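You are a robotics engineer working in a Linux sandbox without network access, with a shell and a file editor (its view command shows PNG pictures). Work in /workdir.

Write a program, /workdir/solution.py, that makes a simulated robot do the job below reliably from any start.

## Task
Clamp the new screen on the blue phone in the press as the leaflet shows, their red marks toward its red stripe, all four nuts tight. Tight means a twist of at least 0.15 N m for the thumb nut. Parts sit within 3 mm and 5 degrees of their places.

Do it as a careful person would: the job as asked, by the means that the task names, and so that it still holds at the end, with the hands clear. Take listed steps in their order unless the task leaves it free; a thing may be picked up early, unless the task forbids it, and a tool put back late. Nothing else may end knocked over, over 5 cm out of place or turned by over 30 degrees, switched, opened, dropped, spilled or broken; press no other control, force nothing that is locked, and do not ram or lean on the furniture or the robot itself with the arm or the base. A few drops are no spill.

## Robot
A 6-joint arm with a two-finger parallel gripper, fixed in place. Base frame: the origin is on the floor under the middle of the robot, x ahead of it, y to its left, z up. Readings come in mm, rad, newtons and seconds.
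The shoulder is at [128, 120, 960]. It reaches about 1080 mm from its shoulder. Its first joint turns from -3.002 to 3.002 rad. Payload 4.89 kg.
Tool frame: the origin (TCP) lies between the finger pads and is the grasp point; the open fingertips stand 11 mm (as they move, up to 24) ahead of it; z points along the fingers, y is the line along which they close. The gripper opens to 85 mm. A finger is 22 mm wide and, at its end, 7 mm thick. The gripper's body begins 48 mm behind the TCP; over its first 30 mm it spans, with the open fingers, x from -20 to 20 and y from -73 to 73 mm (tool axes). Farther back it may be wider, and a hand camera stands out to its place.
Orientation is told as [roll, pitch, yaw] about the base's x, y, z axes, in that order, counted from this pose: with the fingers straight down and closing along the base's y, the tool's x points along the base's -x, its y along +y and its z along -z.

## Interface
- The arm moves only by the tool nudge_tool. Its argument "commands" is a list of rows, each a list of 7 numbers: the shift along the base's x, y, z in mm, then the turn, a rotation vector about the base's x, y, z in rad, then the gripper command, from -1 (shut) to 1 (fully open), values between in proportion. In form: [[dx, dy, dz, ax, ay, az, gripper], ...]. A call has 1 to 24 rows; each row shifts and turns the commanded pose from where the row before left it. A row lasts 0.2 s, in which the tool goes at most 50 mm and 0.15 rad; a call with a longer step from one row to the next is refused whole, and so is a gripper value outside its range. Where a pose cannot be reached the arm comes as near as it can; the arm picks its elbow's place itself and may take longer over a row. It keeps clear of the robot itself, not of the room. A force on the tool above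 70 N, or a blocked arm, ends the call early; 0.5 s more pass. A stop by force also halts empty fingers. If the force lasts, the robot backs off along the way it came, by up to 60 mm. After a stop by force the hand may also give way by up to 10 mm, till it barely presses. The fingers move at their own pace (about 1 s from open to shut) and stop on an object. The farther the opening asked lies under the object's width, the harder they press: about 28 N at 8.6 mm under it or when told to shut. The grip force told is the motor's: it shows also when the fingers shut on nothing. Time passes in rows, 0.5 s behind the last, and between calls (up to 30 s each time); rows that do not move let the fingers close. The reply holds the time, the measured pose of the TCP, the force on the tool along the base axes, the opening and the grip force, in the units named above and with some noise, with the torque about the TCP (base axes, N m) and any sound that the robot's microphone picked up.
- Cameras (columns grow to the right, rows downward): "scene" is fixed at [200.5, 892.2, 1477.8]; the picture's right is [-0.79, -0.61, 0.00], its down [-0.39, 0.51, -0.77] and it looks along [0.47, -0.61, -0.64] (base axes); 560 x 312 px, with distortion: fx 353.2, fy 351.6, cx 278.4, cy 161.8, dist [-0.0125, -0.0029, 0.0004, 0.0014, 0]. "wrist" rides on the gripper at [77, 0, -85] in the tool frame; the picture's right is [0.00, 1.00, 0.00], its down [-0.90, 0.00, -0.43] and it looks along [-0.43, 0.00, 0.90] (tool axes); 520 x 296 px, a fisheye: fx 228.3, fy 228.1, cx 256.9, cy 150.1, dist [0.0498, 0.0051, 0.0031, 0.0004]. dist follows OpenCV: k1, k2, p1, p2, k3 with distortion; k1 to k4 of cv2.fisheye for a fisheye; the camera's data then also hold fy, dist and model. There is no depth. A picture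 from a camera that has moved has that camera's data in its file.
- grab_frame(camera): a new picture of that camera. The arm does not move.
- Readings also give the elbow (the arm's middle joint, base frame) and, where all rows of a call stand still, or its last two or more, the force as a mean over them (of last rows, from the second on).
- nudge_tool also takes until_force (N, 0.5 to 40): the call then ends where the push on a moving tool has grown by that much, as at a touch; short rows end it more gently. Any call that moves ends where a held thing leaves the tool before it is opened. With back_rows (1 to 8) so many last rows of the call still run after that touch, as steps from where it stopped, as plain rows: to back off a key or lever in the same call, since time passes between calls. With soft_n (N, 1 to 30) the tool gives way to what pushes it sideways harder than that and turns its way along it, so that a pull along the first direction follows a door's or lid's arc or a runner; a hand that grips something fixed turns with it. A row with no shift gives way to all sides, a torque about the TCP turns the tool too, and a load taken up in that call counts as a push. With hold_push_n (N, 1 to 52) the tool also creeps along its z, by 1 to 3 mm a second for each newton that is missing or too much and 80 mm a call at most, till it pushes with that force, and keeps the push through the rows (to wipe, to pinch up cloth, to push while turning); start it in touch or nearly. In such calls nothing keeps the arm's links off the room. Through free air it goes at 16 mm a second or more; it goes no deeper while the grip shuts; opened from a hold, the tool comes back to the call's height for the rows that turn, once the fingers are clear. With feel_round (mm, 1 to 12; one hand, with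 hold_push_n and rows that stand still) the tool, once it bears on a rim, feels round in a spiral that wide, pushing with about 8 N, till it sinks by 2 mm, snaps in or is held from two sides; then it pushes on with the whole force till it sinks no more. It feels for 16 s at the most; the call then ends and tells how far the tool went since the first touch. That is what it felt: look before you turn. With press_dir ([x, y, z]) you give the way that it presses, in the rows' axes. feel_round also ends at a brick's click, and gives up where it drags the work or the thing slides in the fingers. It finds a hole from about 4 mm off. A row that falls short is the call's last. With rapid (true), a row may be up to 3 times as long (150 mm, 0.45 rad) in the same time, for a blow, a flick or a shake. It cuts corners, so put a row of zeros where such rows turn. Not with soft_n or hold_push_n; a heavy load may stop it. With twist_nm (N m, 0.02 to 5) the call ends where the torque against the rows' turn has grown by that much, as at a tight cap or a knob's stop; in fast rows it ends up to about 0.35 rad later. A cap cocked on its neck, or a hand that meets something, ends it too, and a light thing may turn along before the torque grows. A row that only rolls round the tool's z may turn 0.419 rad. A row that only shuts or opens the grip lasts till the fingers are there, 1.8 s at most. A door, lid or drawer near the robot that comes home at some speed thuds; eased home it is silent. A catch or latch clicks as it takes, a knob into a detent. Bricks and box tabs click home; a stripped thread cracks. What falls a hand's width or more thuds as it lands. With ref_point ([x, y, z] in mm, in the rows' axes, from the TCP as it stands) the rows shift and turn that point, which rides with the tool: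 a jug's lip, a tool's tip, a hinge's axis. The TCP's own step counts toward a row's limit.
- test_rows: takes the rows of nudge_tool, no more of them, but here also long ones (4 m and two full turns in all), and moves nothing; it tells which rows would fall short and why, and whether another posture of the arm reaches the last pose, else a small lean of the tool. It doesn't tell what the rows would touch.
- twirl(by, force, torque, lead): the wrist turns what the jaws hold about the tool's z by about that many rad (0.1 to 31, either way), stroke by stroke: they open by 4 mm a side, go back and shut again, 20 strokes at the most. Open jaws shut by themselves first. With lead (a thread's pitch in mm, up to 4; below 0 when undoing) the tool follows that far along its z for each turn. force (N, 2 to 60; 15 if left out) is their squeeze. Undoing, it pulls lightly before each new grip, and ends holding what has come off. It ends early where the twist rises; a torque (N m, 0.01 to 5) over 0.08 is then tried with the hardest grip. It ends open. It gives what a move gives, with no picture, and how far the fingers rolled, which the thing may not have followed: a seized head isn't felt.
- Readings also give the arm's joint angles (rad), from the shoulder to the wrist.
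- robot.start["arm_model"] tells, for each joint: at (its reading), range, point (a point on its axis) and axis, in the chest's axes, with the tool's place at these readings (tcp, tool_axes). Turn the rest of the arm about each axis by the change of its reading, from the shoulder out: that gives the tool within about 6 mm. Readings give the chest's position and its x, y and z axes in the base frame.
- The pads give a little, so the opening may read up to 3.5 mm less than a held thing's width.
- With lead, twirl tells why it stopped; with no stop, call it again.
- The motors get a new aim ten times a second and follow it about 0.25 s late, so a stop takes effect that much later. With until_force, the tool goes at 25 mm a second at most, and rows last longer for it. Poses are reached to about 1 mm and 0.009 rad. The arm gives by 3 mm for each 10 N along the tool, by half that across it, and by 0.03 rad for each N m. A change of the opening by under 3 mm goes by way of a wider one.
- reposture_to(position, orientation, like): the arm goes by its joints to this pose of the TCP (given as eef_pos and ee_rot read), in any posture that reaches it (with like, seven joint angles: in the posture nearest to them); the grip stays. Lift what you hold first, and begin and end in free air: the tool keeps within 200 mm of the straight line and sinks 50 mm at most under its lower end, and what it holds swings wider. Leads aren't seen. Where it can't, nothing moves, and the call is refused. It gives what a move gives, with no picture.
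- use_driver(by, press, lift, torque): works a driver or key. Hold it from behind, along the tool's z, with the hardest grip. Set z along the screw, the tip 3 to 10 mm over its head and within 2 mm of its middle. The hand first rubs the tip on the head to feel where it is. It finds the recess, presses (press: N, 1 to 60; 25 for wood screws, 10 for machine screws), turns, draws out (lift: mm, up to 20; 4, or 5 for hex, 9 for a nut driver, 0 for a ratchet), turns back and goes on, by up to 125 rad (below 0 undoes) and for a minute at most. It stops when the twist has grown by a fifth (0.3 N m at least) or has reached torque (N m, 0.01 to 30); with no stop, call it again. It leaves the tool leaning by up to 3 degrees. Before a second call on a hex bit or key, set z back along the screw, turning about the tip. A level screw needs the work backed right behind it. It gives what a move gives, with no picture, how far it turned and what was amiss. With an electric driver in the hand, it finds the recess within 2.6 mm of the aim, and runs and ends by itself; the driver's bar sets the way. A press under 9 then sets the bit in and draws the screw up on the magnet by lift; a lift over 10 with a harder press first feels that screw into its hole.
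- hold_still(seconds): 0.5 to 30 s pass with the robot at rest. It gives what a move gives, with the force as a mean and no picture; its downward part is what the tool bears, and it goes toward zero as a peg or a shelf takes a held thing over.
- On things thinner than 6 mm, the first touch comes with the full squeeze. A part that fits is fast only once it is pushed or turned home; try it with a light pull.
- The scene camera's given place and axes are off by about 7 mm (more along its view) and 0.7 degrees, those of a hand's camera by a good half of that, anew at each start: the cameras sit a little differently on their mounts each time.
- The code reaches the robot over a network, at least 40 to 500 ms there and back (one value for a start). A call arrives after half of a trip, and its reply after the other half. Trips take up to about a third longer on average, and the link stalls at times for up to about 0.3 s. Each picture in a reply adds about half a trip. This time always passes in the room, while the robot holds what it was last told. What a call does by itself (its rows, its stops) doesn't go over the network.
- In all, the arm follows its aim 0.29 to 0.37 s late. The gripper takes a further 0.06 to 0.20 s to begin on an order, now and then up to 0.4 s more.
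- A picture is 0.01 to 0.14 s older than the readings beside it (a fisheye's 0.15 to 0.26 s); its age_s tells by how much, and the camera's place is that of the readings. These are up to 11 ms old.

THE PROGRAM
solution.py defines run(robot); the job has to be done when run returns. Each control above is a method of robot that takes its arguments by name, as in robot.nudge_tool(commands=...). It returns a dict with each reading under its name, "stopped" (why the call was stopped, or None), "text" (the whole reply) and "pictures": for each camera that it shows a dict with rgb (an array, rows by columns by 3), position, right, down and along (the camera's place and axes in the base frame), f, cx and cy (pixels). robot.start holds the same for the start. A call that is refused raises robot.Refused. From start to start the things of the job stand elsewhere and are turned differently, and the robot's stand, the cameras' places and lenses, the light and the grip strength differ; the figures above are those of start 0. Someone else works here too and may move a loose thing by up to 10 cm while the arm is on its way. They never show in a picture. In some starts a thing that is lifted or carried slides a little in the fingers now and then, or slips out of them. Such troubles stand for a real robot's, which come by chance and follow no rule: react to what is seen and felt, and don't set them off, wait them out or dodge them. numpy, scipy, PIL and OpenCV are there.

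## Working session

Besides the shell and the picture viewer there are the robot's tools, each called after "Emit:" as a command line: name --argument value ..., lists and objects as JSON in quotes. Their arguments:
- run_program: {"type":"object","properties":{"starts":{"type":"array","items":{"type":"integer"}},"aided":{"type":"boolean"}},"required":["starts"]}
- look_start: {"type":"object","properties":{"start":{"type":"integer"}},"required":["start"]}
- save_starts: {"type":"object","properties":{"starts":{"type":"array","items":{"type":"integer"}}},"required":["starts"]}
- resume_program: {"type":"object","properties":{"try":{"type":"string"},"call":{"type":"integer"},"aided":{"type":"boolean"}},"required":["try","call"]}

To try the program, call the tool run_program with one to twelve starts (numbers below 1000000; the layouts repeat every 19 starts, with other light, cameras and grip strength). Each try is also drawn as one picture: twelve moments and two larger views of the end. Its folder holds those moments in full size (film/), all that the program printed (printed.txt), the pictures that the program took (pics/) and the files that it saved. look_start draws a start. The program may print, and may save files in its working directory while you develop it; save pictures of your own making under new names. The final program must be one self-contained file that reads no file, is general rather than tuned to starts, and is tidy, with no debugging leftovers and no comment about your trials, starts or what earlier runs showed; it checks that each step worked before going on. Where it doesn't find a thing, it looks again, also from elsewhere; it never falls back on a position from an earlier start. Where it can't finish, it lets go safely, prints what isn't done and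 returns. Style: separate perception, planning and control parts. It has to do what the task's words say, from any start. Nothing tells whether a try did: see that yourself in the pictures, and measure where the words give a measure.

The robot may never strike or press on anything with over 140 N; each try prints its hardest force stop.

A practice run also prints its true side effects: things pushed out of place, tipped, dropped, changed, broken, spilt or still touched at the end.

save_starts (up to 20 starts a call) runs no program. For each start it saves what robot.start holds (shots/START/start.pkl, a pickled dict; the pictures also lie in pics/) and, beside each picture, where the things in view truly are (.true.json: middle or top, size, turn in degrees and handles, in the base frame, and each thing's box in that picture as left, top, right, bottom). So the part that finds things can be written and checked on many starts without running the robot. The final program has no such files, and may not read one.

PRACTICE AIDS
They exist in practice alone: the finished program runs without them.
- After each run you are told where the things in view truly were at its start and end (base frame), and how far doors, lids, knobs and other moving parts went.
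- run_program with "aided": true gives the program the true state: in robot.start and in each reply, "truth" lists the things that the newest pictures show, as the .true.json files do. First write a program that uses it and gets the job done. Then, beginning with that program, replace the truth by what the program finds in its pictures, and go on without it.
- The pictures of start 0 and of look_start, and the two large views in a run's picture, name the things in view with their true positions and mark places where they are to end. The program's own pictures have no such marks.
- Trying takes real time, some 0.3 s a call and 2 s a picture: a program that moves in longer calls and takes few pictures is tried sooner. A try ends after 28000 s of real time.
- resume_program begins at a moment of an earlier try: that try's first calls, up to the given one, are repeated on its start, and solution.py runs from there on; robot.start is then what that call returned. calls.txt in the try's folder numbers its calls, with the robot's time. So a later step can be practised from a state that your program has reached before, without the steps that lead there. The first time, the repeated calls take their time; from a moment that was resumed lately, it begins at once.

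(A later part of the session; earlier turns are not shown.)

```bash
cd /workdir && ls && wc -l src/*.py && cat mk.sh && cat t26.py
```

```text
__pycache__
cal0.py
cal1.py
cat.py
cat2.py
dev.py
devlib.py
e1.py
e2.py
e3.py
e4.py
e5.py
e6.py
ed.py
geo.py
lg.sh
m1.py
m2.py
m3.py
m4.py
m5.py
mk.sh
mount0.npy
o1.txt
o2.txt
pics
runs
shots
sm.sh
solution.py
src
src_014
src_015
src_017
st.py
start0
t1.py
t10.py
t11.py
t12.py
t13.py
t14.py
t15.py
t16.py
t16b.py
t17.py
t18.py
t19.py
t2.py
t20.py
t21.py
t22.py
t23.py
t24.py
t25.py
t26.py
t3.py
t4.py
t4s.py
t5.py
t6.py
t7.py
t8.py
t9.py
v
x0.npy
x1.py
x2.py
x3.py
x4.py
x5.py
xarm.py
xdrop.py
xfeel.py
xlib.py
xlog.py
xpinch.py
  257 src/a_geometry.py
   95 src/b_parts.py
  247 src/c_view.py
  229 src/d_search.py
  138 src/e_scene.py
  412 src/g_plan.py
  105 src/m_arm.py
  323 src/p_job.py
 1806 total
#!/bin/bash
cd /workdir; cat src/[a-z]_*.py "$@" > solution.py; python3 -m py_compile solution.py
from dev import *
run=sys.argv[1]; R=Run(run); T=pickle.load(open(f'runs/{run}/truth.pkl','rb'))
ims=[]
for c in sys.argv[3:]:
    k=min(range(len(R.calls)),key=lambda k:abs(R.calls[k]-int(c))); v=R.view(k)
    tr=min(T,key=lambda e:abs(e[0]-R.calls[k]))[1]
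    tr=tr['things'] if isinstance(tr,dict) else tr
    print(R.calls[k],[(t['centre'],t.get('turn')) for t in tr if sys.argv[2] in t['name']])
    ims.append(cv2.resize(np.clip(v.rgb,0,255).astype(np.uint8)[::-1,::-1],None,fx=1.5,fy=1.5,interpolation=cv2.INTER_CUBIC))
save('v/a.png',grid(ims,2))
```

```bash
cd /workdir && cat src/p_job.py
```

```text
# ======================================================================================
# Control: the job
# ======================================================================================

SQUEEZE = 14.0
SEATED = 2.5
SNUG, TIGHT = 0.07, 0.25
FIRST_TURN, ROUND_TURN, ROUNDS = 24.0, 5.0, 9
BENCH_GUESS = 750.0
SPARE_TRIES = 14
FALL_MARGINS = (110, 600)


class Job:
    """Mounts the parts in the leaflet's order and checks each step."""

    def __init__(self, robot):
        self.arm = Arm(robot)
        self.scene = self.planner = None
        self.held = self.held_width = None
        self.trail, self.tight = [], []

    # Looking

    def views_from(self, poses):
        """Pictures from these poses, or from as near to them as the arm gets."""
        views = []
        for pose in map(self.arm.reach.pulled_in, poses):
            with suppress(Setback):
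                (self.travel if self.planner else self.arm.reach_to)(pose)
            views.append(self.arm.look())
        return views

    def locate_press(self):
        """The press and the pad, roughly. The arm looks from several places until they show."""
        height = max(self.arm.pose[2, 3], 1000)
        for lookout in (at_height(self.arm.pose, height), *(frame(480, y, height) for y in (-300, 100, 400))):
            self.arm.reach_to(self.arm.reach.pulled_in(lookout))
            for spotter in (self.arm.overview(), self.arm.look()):
                spot = spot_pad(spotter, BENCH_GUESS)
                if spot is not None:
                    views = self.views_from([frame(spot[0] - 150, spot[1] + y, height) for y in (-150, 0, 150)])
                    landmarks = find_press(views, spotter, spot)
                    if landmarks:
                        return landmarks, views
        raise Setback("the press wasn't found")

    def survey(self):
        """Find the press, calibrate the hand camera on it, and find the leaflet and the parts."""
        landmarks, views = self.locate_press()
        press = landmarks[0]
        middle = place_of(press.pose)
        score, phone = best_match(PHONE, views, middle, 320)
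        if score > 0.4:
            landmarks.append(Thing(PHONE, phone))
        views += self.views_from(survey_poses(middle) + circling_poses(middle + [0, -50, 0]))
        self.arm.mount = calibrate(views, landmarks)
        if press.support < FAIR_SUPPORT:
            raise Setback("the press couldn't be measured")
        self.scene = Scene(press.pose, find_leaflet(views, press.pose))
        self.planner = Planner(self.scene, self.arm.reach)
        self.scene.find_laid_out(views)
        self.scene.note_layout()

    def take_stock(self, seats, attempt):
        """Look over the bench again, from other sides at each attempt, and closely at what may be a fallen part."""
        scene, middle = self.scene, place_of(self.scene.press)
        self.trail.append(place_of(self.arm.pose))
        self.rise()
        poses = survey_poses(middle, (0, -1.2, 1.2)[attempt % 3]) + circling_poses(middle)[2:5]
        self.travel(poses[3])
        self.arm.set_opening(OPEN)
        views = self.views_from(poses)
        scene.review(views, seats)
        for margin in FALL_MARGINS:
            for suspect in scene.fallen(seats, views, self.trail, margin)[:3]:
                if scene.lacks(seats):
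                    close = self.views_from(self.planner.close_poses(suspect))
                    scene.add(scene.fallen(seats, views + close, [place_of(suspect.middle)], 15), seats)
        scene.find_laid_out(views)

    # Moving

    def rise(self):
        """Draw the hand up out of whatever it is near."""
        lift = self.scene.bench + 25 + HOVER - self.arm.pose[2, 3]
        self.arm.move(backed(self.arm.aim, max(lift, 5)), SLOW)

    def check_hold(self):
        if self.held and abs(self.arm.gap - self.held_width + 1) > 3.5:
            name, self.held = self.held.kind.name, None
            self.arm.set_opening(self.held_width + PLAY)
            raise Setback(f"the {name} isn't in the fingers")

    def travel(self, target):
        """Go over all that stands between the hand and the target."""
        arm = self.arm
        points, step = hand_points(round(arm.gap), round(max(arm.opening, arm.gap))), FAST
        if self.held:
            points, step = np.vstack([points, transform(self.held.pose, part_points(self.held.kind))]), CAREFUL
        for leg in self.planner.route(arm.aim, target, points, step):
            stop = arm.follow(leg)
            self.check_hold()
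            if stop:
                raise Setback(stop)

    def lower_round(self, hand):
        """Bring the open fingers down round a part. Their tips may come to touch what it lies on."""
        self.arm.reach_to(backed(hand, 28), CAREFUL)
        self.arm.reach_to(backed(hand, 7), SLOW, until_force=6)
        self.arm.settle(backed(hand, 7), within=0.7)
        self.arm.move(hand, CREEP, until_force=4)
        if self.arm.pose[2, 3] > hand[2, 3] + 5:
            raise Setback("the fingers came down on something")

    # Taking and placing

    def approach(self, thing, grasp):
        """Hover over a part and look at it again. Tells whether it still lies as the plan had it."""
        planned = thing.pose
        self.arm.opening = grasp.width + PLAY
        self.travel(backed(planned @ grasp.hand, HOVER))
        seen = track(thing, self.arm.look())
        if not seen:
            self.planner.tried.append(planned @ grasp.hand)
            raise Setback(f"the {thing.kind.name} isn't where it was")
        thing.pose = seen.pose
        return apart(thing.pose, planned) < 4

    def pick(self, thing, grasp):
        arm, hand = self.arm, thing.pose @ grasp.hand
        self.planner.tried.append(hand)
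        self.lower_round(hand)
        arm.set_opening(grasp.width - SQUEEZE)
        self.scene.things.remove(thing)
        self.held = Thing(thing.kind, raised(grasp.in_hand, (inverse(arm.pose) @ hand)[2, 3]))
        self.held_width = grasp.width
        self.check_hold()
        stop = arm.move(raised(arm.aim, 16), SLOW, until_force=20)
        self.check_hold()
        if stop:
            self.let_go()
            raise Setback(f"the {thing.kind.name} doesn't come free")

    def inspect_held(self):
        seen = find_in_hand(self.held.kind, self.arm.look(), self.held.pose)
        self.check_hold()
        if seen.support > FAIR_SUPPORT - 0.1:
            self.held = seen

    def hover_over(self, seat):
        """Carry the held part over its seat. Returns the hand pose that seats it, or None if there is none."""
        for _ in range(2):
            goal = self.planner.seating(self.held.pose, seat)[1]
            if goal is None:
                return None
            self.travel(raised(goal @ inverse(self.held.pose), seat.entry + 14))
            self.inspect_held()
            if self.planner.seating_cost(seat.kind, self.held.pose, goal) < IMPOSSIBLE:
                return goal @ inverse(self.held.pose)
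        return None

    def slide_down(self, z, enough):
        """Lower the held part toward a height. Where a guide pushes it aside, go on straight down from there."""
        arm = self.arm
        for force in (4, 6, 6):
            before = arm.pose[2, 3]
            arm.move(at_height(arm.aim, z), CREEP, until_force=force)
            self.check_hold()
            if not enough < arm.pose[2, 3] < before - 1:
                return

    def insert(self, seat):
        """Lower the held part into its seat. Tells whether it got there."""
        arm = self.arm
        for _ in range(3):
            hand = self.hover_over(seat)
            if hand is None:
                return False
            seated = hand[2, 3] + max(overhang(seat.kind, self.held.pose), 0) + SEATED
            arm.settle(raised(hand, seat.entry + 3))
            self.slide_down(hand[2, 3] - 3, seated + seat.rest)
            if arm.pose[2, 3] > seated:
                arm.feel_in(10)
                self.check_hold()
            if arm.pose[2, 3] < seated + seat.rest:
                return True
            arm.move(raised(hand, seat.entry + 14), SLOW)
            self.check_hold()
        return False

    def let_go(self):
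        """Open the fingers and draw them up. Returns the part as it was left."""
        arm, held, self.held = self.arm, self.held, None
        thing = Thing(held.kind, arm.pose @ held.pose)
        arm.set_opening(self.held_width + PLAY)
        arm.move(backed(arm.aim, 20), SLOW)
        arm.move(backed(arm.aim, HOVER - 20), CAREFUL)
        return thing

    def put_aside(self):
        """Set the held part down in a free place, or else on whatever is under it. Returns it as it was left."""
        hand = self.planner.putting_aside(self.held, self.held_width)
        if hand is None:
            hand = at_height(self.arm.aim, self.scene.bench)
        else:
            self.travel(raised(hand, 20))
        self.arm.move(raised(hand, -5), CREEP, until_force=3)
        return self.let_go()

    def drag(self, thing):
        """Draw a part that the fingers can't get round into the open."""
        stroke = self.planner.dragging(thing)
        if stroke:
            arm, (start, end) = self.arm, stroke
            self.planner.tried.append(end)
            arm.set_opening(0)
            self.travel(raised(start, HOVER))
            arm.move(raised(start, -4), CREEP, until_force=3)
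            arm.move(raised(arm.aim, -1.5))
            arm.move(at_height(end, arm.aim[2, 3]), CREEP, until_force=15)

    def mount_one(self, seats):
        """Take a loose part and put it in one of the seats, or else aside."""
        kind, move = seats[0].kind, self.planner.next_move(seats)
        if not move:
            for thing in self.scene.loose(kind)[:1]:
                self.drag(thing)
            raise Setback(f"no {kind.name} can be taken")
        thing, grasp, seat = move
        self.trail = [place_of(thing.pose)]
        if not self.approach(thing, grasp):
            return
        self.pick(thing, grasp)
        if seat is None:
            self.put_aside()
            raise Setback(f"a fallen {kind.name} has been set down")
        if not self.insert(seat):
            self.scene.note_put_down(self.put_aside())
            return
        if kind is NUT:
            self.arm.twirl(FIRST_TURN, SNUG)
        self.let_go()
        view = self.arm.look()
        seen = track(Thing(kind, self.scene.press @ seat.pose, seat=seat), view)
        if not (seen and has_colour(seen, [view]) and self.scene.sits_in(seen, seat)):
            raise Setback(f"the {kind.name} doesn't show in its seat")
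        self.scene.mount(seat)

    def fill(self, seats):
        """One step of the leaflet. After a setback the bench is looked over again."""
        setbacks, unsure = 0, False
        for _ in range(2 * len(seats) + SPARE_TRIES):
            try:
                if unsure:
                    self.recover(seats, setbacks - 1)
                    unsure = False
                if not self.scene.vacant(seats):
                    return
                self.mount_one(self.scene.vacant(seats))
            except (Setback, self.arm.robot.Refused) as setback:
                print(f"Looking again: {setback}")
                setbacks, unsure = setbacks + 1, True
        raise Setback(f"a {seats[0].kind.name} couldn't be mounted")

    def recover(self, seats, attempt):
        if self.held:
            self.put_aside()
        self.take_stock(seats, attempt)

    # The nuts

    def turn_nut(self, seat):
        """Turn a mounted nut a little further. Tells whether it was tight already."""
        in_hand = grasps_of(NUT)[0].in_hand
        hand = self.scene.press @ seat.pose @ inverse(in_hand)
        self.arm.opening = NUT.size[1] + PLAY
        self.travel(raised(hand, 28))
        self.lower_round(hand)
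        rolled, tight = self.arm.twirl(ROUND_TURN, TIGHT)
        self.arm.move(raised(self.arm.aim, 28), SLOW)
        return tight and rolled < 1

    def tighten(self):
        """Turn the nuts down crosswise, a little at a time so that the bars stay level, till none turns further."""
        for _ in range(ROUNDS):
            self.tight = [seat for seat in STEPS[-1] if self.turn_nut(seat)]
            if len(self.tight) == len(STEPS[-1]):
                return
        raise Setback("the thumb nuts don't get tight")

    # The whole

    def do(self):
        self.survey()
        for seats in STEPS:
            self.fill(seats)
        self.tighten()

    def withdraw(self):
        if self.held:
            self.put_aside()
        if self.planner:
            self.rise()
            self.travel(survey_poses(place_of(self.scene.press))[3])

    def undone(self):
        vacant = [seat for seats in STEPS for seat in (self.scene.vacant(seats) if self.scene else seats)]
        return ([f"mounting a {seat.kind.name}" for seat in vacant]
                + ["tightening a thumb nut" for seat in STEPS[-1] if seat not in self.tight])


def run(robot):
    job = Job(robot)
    for stage in (job.do, job.withdraw):
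        try:
            stage()
        except (Setback, robot.Refused) as setback:
            print(f"Stopped: {setback}")
    undone = job.undone()
    print("Not done: " + ", ".join(undone) if undone else "The screen is clamped and all four nuts are tight.")
```

```bash
cd /workdir && cat src/b_parts.py src/e_scene.py src/m_arm.py
```

```text
RED = ((1, -0.5, -0.5),)
BRIGHT = ((0.4, 0.4, 0.2),)
RED_ONLY = ((1, 0, 0),)
YELLOW = ((0.5, 0.5, -1),)
BRASS = ((0.5, 0.5, -1), (0.12, 0.12, 0.12))
ANY_COLOUR = ((0.6, 0, 0), (0, 0.6, 0), (0, 0, 0.6))

FULL_TURN = 2 * np.pi
SLAB = rectangle(130, 58, corner=4)
SLAB_PATCH = rectangle(60, 20)
SLAB_SHIFTS = (0, 6, -6, 12, -12, -25)
RED_MARK = rectangle(7.5, 32, 59)
STOP_HOLE = -6.0
STOP_FIN = np.array([(x, y, z) for y in (-0.5, 13) for x, z in ((1, 16), (-1, 16), (-0.3, 19), (-2, 19))])
SLAB_LEANS = ((15, 0), *itertools.product((0, 15, -15), (30, 60)))
MARKED_LEANS = (*SLAB_LEANS, *((-pitch, -roll) for pitch, roll in SLAB_LEANS))

# A corner stop's hole is in its (-x, -y) corner and its notch opens toward (+x, +y).
STOP = Kind("corner stop", (26, 26, 19), FULL_TURN, [
    Edge(box((-13, 1), (-13, 13), (0, 16.2)), RED, 1),
    Edge(box((-13, 13), (-13, 1), (0, 16.2)), RED, 1),
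    Edge(STOP_FIN, RED, 1),
    Edge(STOP_FIN[:, [1, 0, 2]], RED, 1),
    *hole(rectangle(6.5, 6.5, STOP_HOLE, STOP_HOLE), 16.2, RED_ONLY)],
    [(is_orange, prism([(-8, 6), (6, -8), (-5, 4), (4, -5)], 16))],
    tips=(3, 8, 13), shifts=(0, 4, -4), rolls=(0, 7, -7),
    rests=((0, 0), (0, 180), (0, 165), (-15, 180), (90, 0), (-90, 0), (0, 90), (0, -90), (45, -90)),
    leans=((40, 0), (-40, 0), (0, 40), (0, -40)))
# The phone and the screen have their red marks toward +x.
PHONE = Kind("blue phone", (130, 58, 8), FULL_TURN, [
    printed(RED_MARK, 8, RED, 1),
    printed(rectangle(122, 50), 8, BRIGHT, 1),
    printed(rectangle(63, 45, -6.4), 8, BRIGHT, -1),
    printed(rectangle(15.4, 16.2, -49.3), 8, RED, 1),
    printed(rectangle(20, 27, 40.1, 8), 8, RED, 1)],
    [(is_blue, box((-30, 0, 30), (-27.3, 27.3), (8,)))], tips=(0,), shifts=SLAB_SHIFTS, leans=MARKED_LEANS)
SCREEN = Kind("new screen", (130, 58, 2), FULL_TURN, [
    printed(RED_MARK, 2, RED, 1),
    Edge(prism(SLAB, 0, 2), ANY_COLOUR)],
    [(is_grey, box((-49, 40), (2, 5), (2,))), (is_orange, box((59,), (-9, 0, 9), (2,)))],
    tips=(-3.5,), shifts=SLAB_SHIFTS, leans=MARKED_LEANS)
PAD = Kind("rubber pad", (130, 58, 5), np.pi, [Edge(prism(SLAB, 0, 5), YELLOW, 1)],
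           [(is_yellow, prism(SLAB_PATCH, 5))], tips=(-2,), shifts=SLAB_SHIFTS, leans=SLAB_LEANS)
PLATE = Kind("pressure plate", (130, 58, 8), np.pi, [printed(SLAB, 7.7, ANY_COLOUR, 0)],
             [(is_grey, prism(SLAB_PATCH, 8))], tips=(0,), shifts=SLAB_SHIFTS, leans=SLAB_LEANS)
BAR = Kind("clamp bar", (116, 20, 9), np.pi, [
    Edge(prism(rectangle(116, 19.8), 0, 9), BRIGHT, -1),
    *hole(circle(7, 48, sides=12), 9, BRIGHT),
    *hole(circle(7, -48, sides=12), 9, BRIGHT)],
    [(is_grey, prism(rectangle(60, 6), 9))],
    tips=(0,), shifts=(0, 12, -12, 25, -25), rolls=(0, 4, -4, 7, -7, 10, -10),
    rests=((0, 0), (0, 90)), leans=((20, 0), (20, 90), (0, 45), (20, 45), (-20, 45)))
WASHER = Kind("washer", (18, 18, 4), 0, [
    Edge(prism(circle(18), 0.6, 3.8), ANY_COLOUR),
    *hole(circle(6.7, sides=12), 3.8, RED_ONLY)],
    [(is_grey, prism(circle(12.5, sides=6), 4))], tips=(-1.5,), leans=((0, 30), (0, 60), (0, 90)))
NUT = Kind("thumb nut", (26, 26, 16), 0, [
    Edge(np.vstack([prism(circle(25.2), 6, 15), prism(circle(23.6), 16)]), BRASS),
    Edge(prism(circle(14), 0, 6), BRASS),
    *hole(circle(6.2, sides=12), 16, RED_ONLY)],
    [(is_brass, prism(circle(16, sides=6), 16))], tips=(5, 9, 13), shifts=(0, 4, -4),
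    rests=((0, 0), (0, 47), (0, 90), (0, 180)), leans=((0, 135),))

# The press's frame lies in the middle of its top face, with x toward the red stripe.
PRESS = Kind("press", (200, 130, 12), FULL_TURN, [
    printed(rectangle(9, 44, 90.5), 0, RED, 1),
    Edge(prism(rectangle(199.8, 129.7, corner=6), -0.2), BRIGHT)],
    [(is_orange, prism(rectangle(3, 30, 90.5), 0))])
PEGS = [frame(-72.4, -36.4), frame(72.4, -36.4, 0, np.pi / 2),
        frame(72.4, 36.4, 0, np.pi), frame(-72.4, 36.4, 0, -np.pi / 2)]
PEG_SIZE = (6, 6, 10)
STUDS = [(30, 48), (-30, -48), (30, -48), (-30, 48)]
STUD_SIZE = (6, 6, 42)
THREAD_PITCH = 1.0

# The flat parts and the washers are laid out on two mats, each on risers as high as the press.
MAT_HEIGHT = 4.0
SLAB_MAT, SLAB_RISER, SLAB_RISER_PLACES = (266, 176, MAT_HEIGHT), (14, 40, 12), (37.5, -37.5)
WASHER_MAT, WASHER_RISER = (184, 36, MAT_HEIGHT), (11, 20, 12)

# The leaflet's frame lies in the middle of its foot, with x toward its back.
LEAFLET_SIZE = (420.0, 297.0)
LEAFLET_LEAN = np.radians(20)
# How far behind the leaflet's foot the hand may go, and from which height over the bench on.
BACK_ROOM = ((148, 0), (96, 190))

STEPS = [
    [Seat(STOP, peg @ frame(-STOP_HOLE, -STOP_HOLE), 10) for peg in PEGS],
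    [Seat(PHONE, frame(), 19)],
    [Seat(SCREEN, frame(z=8), 11)],
    [Seat(PAD, frame(z=10), 9)],
    [Seat(PLATE, frame(z=15), 4)],
    [Seat(BAR, frame(x, 0, 23, np.pi / 2), 19) for x in (30, -30)],
    [Seat(WASHER, frame(x, y, 32), 10) for x, y in STUDS],
    [Seat(NUT, frame(x, y, 36), 6, rest=4.5) for x, y in STUDS]]


WORK_AREA = (280, 350)
FALL_HEIGHTS = np.array([0, 4, 12, 20, 28, 36, 44, 52])


def floor_block(pose, size):
    """A block that stands on a pose and goes on deep under it."""
    return Block(raised(pose, -100), np.add(size, (0, 0, 100)))


class Scene:
    """What is known of the bench: the press, the leaflet, the mats and the parts."""

    def __init__(self, press, leaflet):
        self.press, self.leaflet = press, leaflet
        self.bench = press[2, 3] - PRESS.size[2]
        foot = at_height(press, self.bench)
        self.floors = [floor_block(foot, (3000, 3000, 0)), floor_block(foot, PRESS.size)]
        self.things, self.homes, self.risers = [], [], []

    def levels(self, pose):
        """The heights at which a part can lie here: on what is under it, or on risers as high as the press."""
        under = [floor.top for floor in self.floors if floor.distances(place_of(at_height(pose, floor.top))) < 0.1]
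        return {round(max(under, default=self.bench), 2), round(self.press[2, 3], 2)}

    def loose(self, kind):
        return [thing for thing in self.things if thing.kind is kind and thing.seat is None]

    def vacant(self, seats):
        return [seat for seat in seats if all(thing.seat is not seat for thing in self.things)]

    def lacks(self, seats):
        """Whether fewer loose parts are known than these seats still need."""
        return len(self.loose(seats[0].kind)) < len(self.vacant(seats))

    def sits_in(self, thing, seat):
        miss = inverse(self.press @ seat.pose) @ thing.pose
        miss = raised(miss, -np.clip(miss[2, 3], 0, seat.rest))
        askew = abs(wrap(yaw_of(miss), thing.kind.period)) if thing.kind.period else 0.0
        return np.abs(place_of(miss)).max() < 2.1 and max(askew, tilt_of(miss)) < 0.085

    def is_on_press(self, thing):
        return (np.abs(place_of(inverse(self.press) @ thing.middle)[:2]) < np.array(PRESS.size[:2]) / 2).all()

    def is_taken(self, thing):
        """Whether the leaflet, or a known part with the same outline, is in a thing's place."""
        behind, aside, _ = place_of(inverse(self.leaflet) @ thing.middle)
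        alike = [other for other in self.things
                 if other.kind is thing.kind or other.seat is None and other.kind.size[:2] == thing.kind.size[:2]]
        return (behind > 0 and abs(aside) < LEAFLET_SIZE[0] / 2
                or any(apart(other.middle, thing.middle) < thing.kind.size[1] / 2 for other in alike))

    def could_hold(self, thing):
        """Whether a thing could lie so: in a free place, and not sunk into what is under it."""
        body = transform(thing.pose, thing.kind.body)
        return not (self.is_taken(thing) or any(floor.distances(body).min() < -3 for floor in self.floors)
                    or any(other.block.distances(place_of(thing.middle)) < -0.7 for other in self.things))

    def mount(self, seat):
        self.things.append(Thing(seat.kind, self.press @ seat.pose, seat=seat))

    def note_put_down(self, thing):
        """Add a part that the hand has set down; it settles level."""
        z = min(self.levels(thing.pose), key=lambda level: abs(level - thing.pose[2, 3]))
        self.things.append(Thing(thing.kind, frame(*thing.pose[:2, 3], z, yaw_of(thing.pose))))

    def examine(self, kind, pose, views, levels=None):
        """The part that the views clearly show near a pose, or None."""
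        near = best_views(views, pose)
        thing = near and measure(kind, pose, near, levels or self.levels)
        return thing if thing and thing.support > FAIR_SUPPORT and has_colour(thing, near) else None

    def candidates(self, seats, views, area, heights, attitudes):
        """The things that may be one more part for these seats, the likeliest first.

        They are looked for within the area's corners, at these heights over the bench and in these attitudes.
        """
        if not self.lacks(seats):
            return []
        kind, found = seats[0].kind, []
        matcher = Matcher(kind, views, *np.clip(area, self.press[:2, 3] - WORK_AREA, self.press[:2, 3] + WORK_AREA))
        for angles in attitudes:
            matches = itertools.takewhile(lambda match: match[0] > 0.25, matcher.likely_poses(self.bench + heights, angles))
            poses = (pose for _, pose in matches if not self.is_taken(Thing(kind, pose)))
            found += [self.examine(kind, pose, views) for pose in itertools.islice(poses, len(seats) + 8)]
        found = sorted((thing for thing in found if thing and self.could_hold(thing)), key=lambda thing: -thing.merit)
        return [thing for index, thing in enumerate(found)
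                if all(apart(thing.middle, other.middle) > kind.size[1] / 2 for other in found[:index])]

    def add(self, things, seats):
        for thing in things:
            if self.lacks(seats) and thing.support > GOOD_SUPPORT and self.could_hold(thing):
                self.things.append(thing)

    def fallen(self, seats, views, places, margin):
        """Candidates for a part that may have fallen anyhow within a margin round some places."""
        kind, places = seats[0].kind, np.array(places)[:, :2]
        highest = max(PRESS.size[2] + seats[0].pose[2, 3] + seats[0].entry, 30)
        return self.candidates(seats, views, (places.min(0) - margin, places.max(0) + margin),
                               FALL_HEIGHTS[FALL_HEIGHTS < highest], kind.rests + kind.leans)

    def find_laid_out(self, views):
        """Find the parts that lie level on the bench or on risers."""
        for seats in STEPS:
            usual_first = (0, PRESS.size[2]) if seats[0].kind in (STOP, BAR, NUT) else (PRESS.size[2], 0)
            for height in usual_first:
                things = self.candidates(seats, views, ([-np.inf], [np.inf]), np.array([height]), [(0, 0)])
                self.add([thing for thing in things if thing.upright], seats)

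    def note_layout(self):
        """Remember where the parts lay at first, and so where the mats and their risers are."""
        self.homes = [replace(thing) for thing in self.things]
        slabs, washers = ([at_height(home.pose, self.bench) for home in self.homes if home.kind.size[:2] == kind.size[:2]
                           and abs(home.pose[2, 3] - self.press[2, 3]) < 3] for kind in (PAD, WASHER))
        if len(washers) > 1:
            row = place_of(washers[0]) - place_of(max(washers, key=lambda pose: apart(pose, washers[0])))
            washers = [frame(*place_of(pose), np.arctan2(row[1], row[0])) for pose in washers]
        self.risers = ([Block(pose @ frame(x), SLAB_RISER) for pose in slabs for x in SLAB_RISER_PLACES]
                       + [Block(pose, WASHER_RISER) for pose in washers])
        for poses, size in ((slabs, SLAB_MAT), (washers, WASHER_MAT)):
            if len(poses) > 2:
                places = transform(inverse(poses[0]), [place_of(pose) for pose in poses])
                self.floors.append(floor_block(poses[0] @ frame(*(places.min(0) + places.max(0)) / 2), size))

    def review(self, views, seats):
        """Note the parts that have got into these seats, and keep those loose ones that still rest in their places."""
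        known = [thing for thing in self.things if thing.seat is None and thing.upright]
        self.things = [thing for thing in self.things if thing.seat is not None]
        for seat in self.vacant(seats):
            goal = self.press @ seat.pose
            seen = self.examine(seat.kind, goal, views, lambda _: {goal[2, 3], goal[2, 3] + seat.rest})
            if seen and self.sits_in(seen, seat):
                self.mount(seat)
        for thing in known:
            seen = self.examine(thing.kind, thing.pose, views)
            if seen and seen.upright and seen.support > GOOD_SUPPORT and self.could_hold(seen):
                self.things.append(seen)


# ======================================================================================
# Control: the arm
# ======================================================================================

FAST, CAREFUL, SLOW, CREEP = 40.0, 20.0, 6.0, 2.0
ROWS_PER_CALL = 24


class Setback(Exception):
    """A step didn't work."""


class Arm:
    """Moves to absolute poses through the robot's relative rows, and takes pictures."""

    def __init__(self, robot):
        self.robot, self.reach = robot, Reach(robot.start)
        self.reading = robot.start
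        self.aim = self.pose
        self.opening = OPEN
        self.mount = np.zeros(6)

    @property
    def pose(self):
        roll, pitch, yaw = self.reading["ee_rot"]
        return frame(*self.reading["eef_pos"], yaw, pitch, roll)

    @property
    def gap(self):
        return self.reading["finger_gap"]

    def follow(self, poses, **options):
        """Go through the poses, one a row. Returns why the move was stopped, or None."""
        grip = float(np.clip(2 * self.opening / OPEN - 1, -1, 1))
        for first in range(0, len(poses), ROWS_PER_CALL):
            ends = poses[first:first + ROWS_PER_CALL]
            rows = [[*map(float, place_of(end) - place_of(start)), *map(float, turn_between(start, end)), grip]
                    for start, end in zip([self.aim] + ends, ends)]
            self.reading = self.robot.nudge_tool(commands=rows, **options)
            stop = self.reading["stopped"] or next((key for key in self.reading if "out of reach" in key), None)
            self.aim = self.pose if stop else ends[-1]
            if stop:
                return stop
        return None

    def move(self, target, step=FAST, **options):
        """Go straight to the target. Returns why the move was stopped, or None."""
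        return self.follow(self.reach.between(self.aim, target, step)[1:], **options)

    def reach_to(self, target, step=FAST, **options):
        """Go straight to the target through free air."""
        stop = self.move(target, step, **options)
        if stop:
            raise Setback(stop)

    def settle(self, target, within=0.45, tries=7):
        """Go to the target and correct what the joints' play leaves."""
        self.reach_to(target, SLOW)
        for _ in range(tries):
            miss = place_of(target) - place_of(self.pose)
            turn = turn_between(self.pose, target)
            if np.linalg.norm(miss[:2]) < within and abs(miss[2]) < 0.6 and np.abs(turn).max() < 0.006:
                break
            self.aim = at_place(twist(np.r_[0, 0, 0, -0.7 * turn]) @ target, place_of(target) - 0.7 * miss)
            self.reach_to(target)

    def set_opening(self, opening):
        self.opening = opening
        self.follow([self.aim])

    def feel_in(self, push):
        """Bear down and feel round until the held part sinks into its guides."""
        if not self.follow([self.aim] * 4, hold_push_n=push, feel_round=3, press_dir=[0, 0, -1]):
            self.stay()

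    def stay(self):
        """Make the measured pose the commanded one; a feel that runs out leaves the two apart."""
        with suppress(self.robot.Refused):
            self.reading = self.robot.reposture_to(position=self.reading["eef_pos"], orientation=self.reading["ee_rot"],
                                                   like=self.reading["joint angles"])
        self.aim = self.pose

    def twirl(self, angle, torque):
        """Turn a nut by up to this angle. Tells how far it went and whether its twist rose to the torque."""
        rolled, stop = 0.0, None
        for _ in range(3):
            self.reading = self.robot.twirl(by=angle - rolled, torque=torque, lead=np.sign(angle) * THREAD_PITCH)
            self.aim, self.opening = self.pose, self.gap
            rolled, stop = rolled + self.reading["fingers rolled"], self.reading["stopped"]
            if stop or abs(rolled) > abs(angle) - 1:
                break
        return rolled, "rose to the torque" in (stop or "")

    def look(self):
        self.reading = self.robot.hold_still(seconds=0.5)
        if np.linalg.norm(place_of(self.aim) - place_of(self.pose)) > 3:
            self.aim = self.pose
        view = View(self.robot.grab_frame(camera="wrist")["pictures"]["wrist"], self.pose, self.gap)
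        view.set_mount(self.mount)
        return view

    def overview(self):
        return View(self.robot.grab_frame(camera="scene")["pictures"]["scene"])
```

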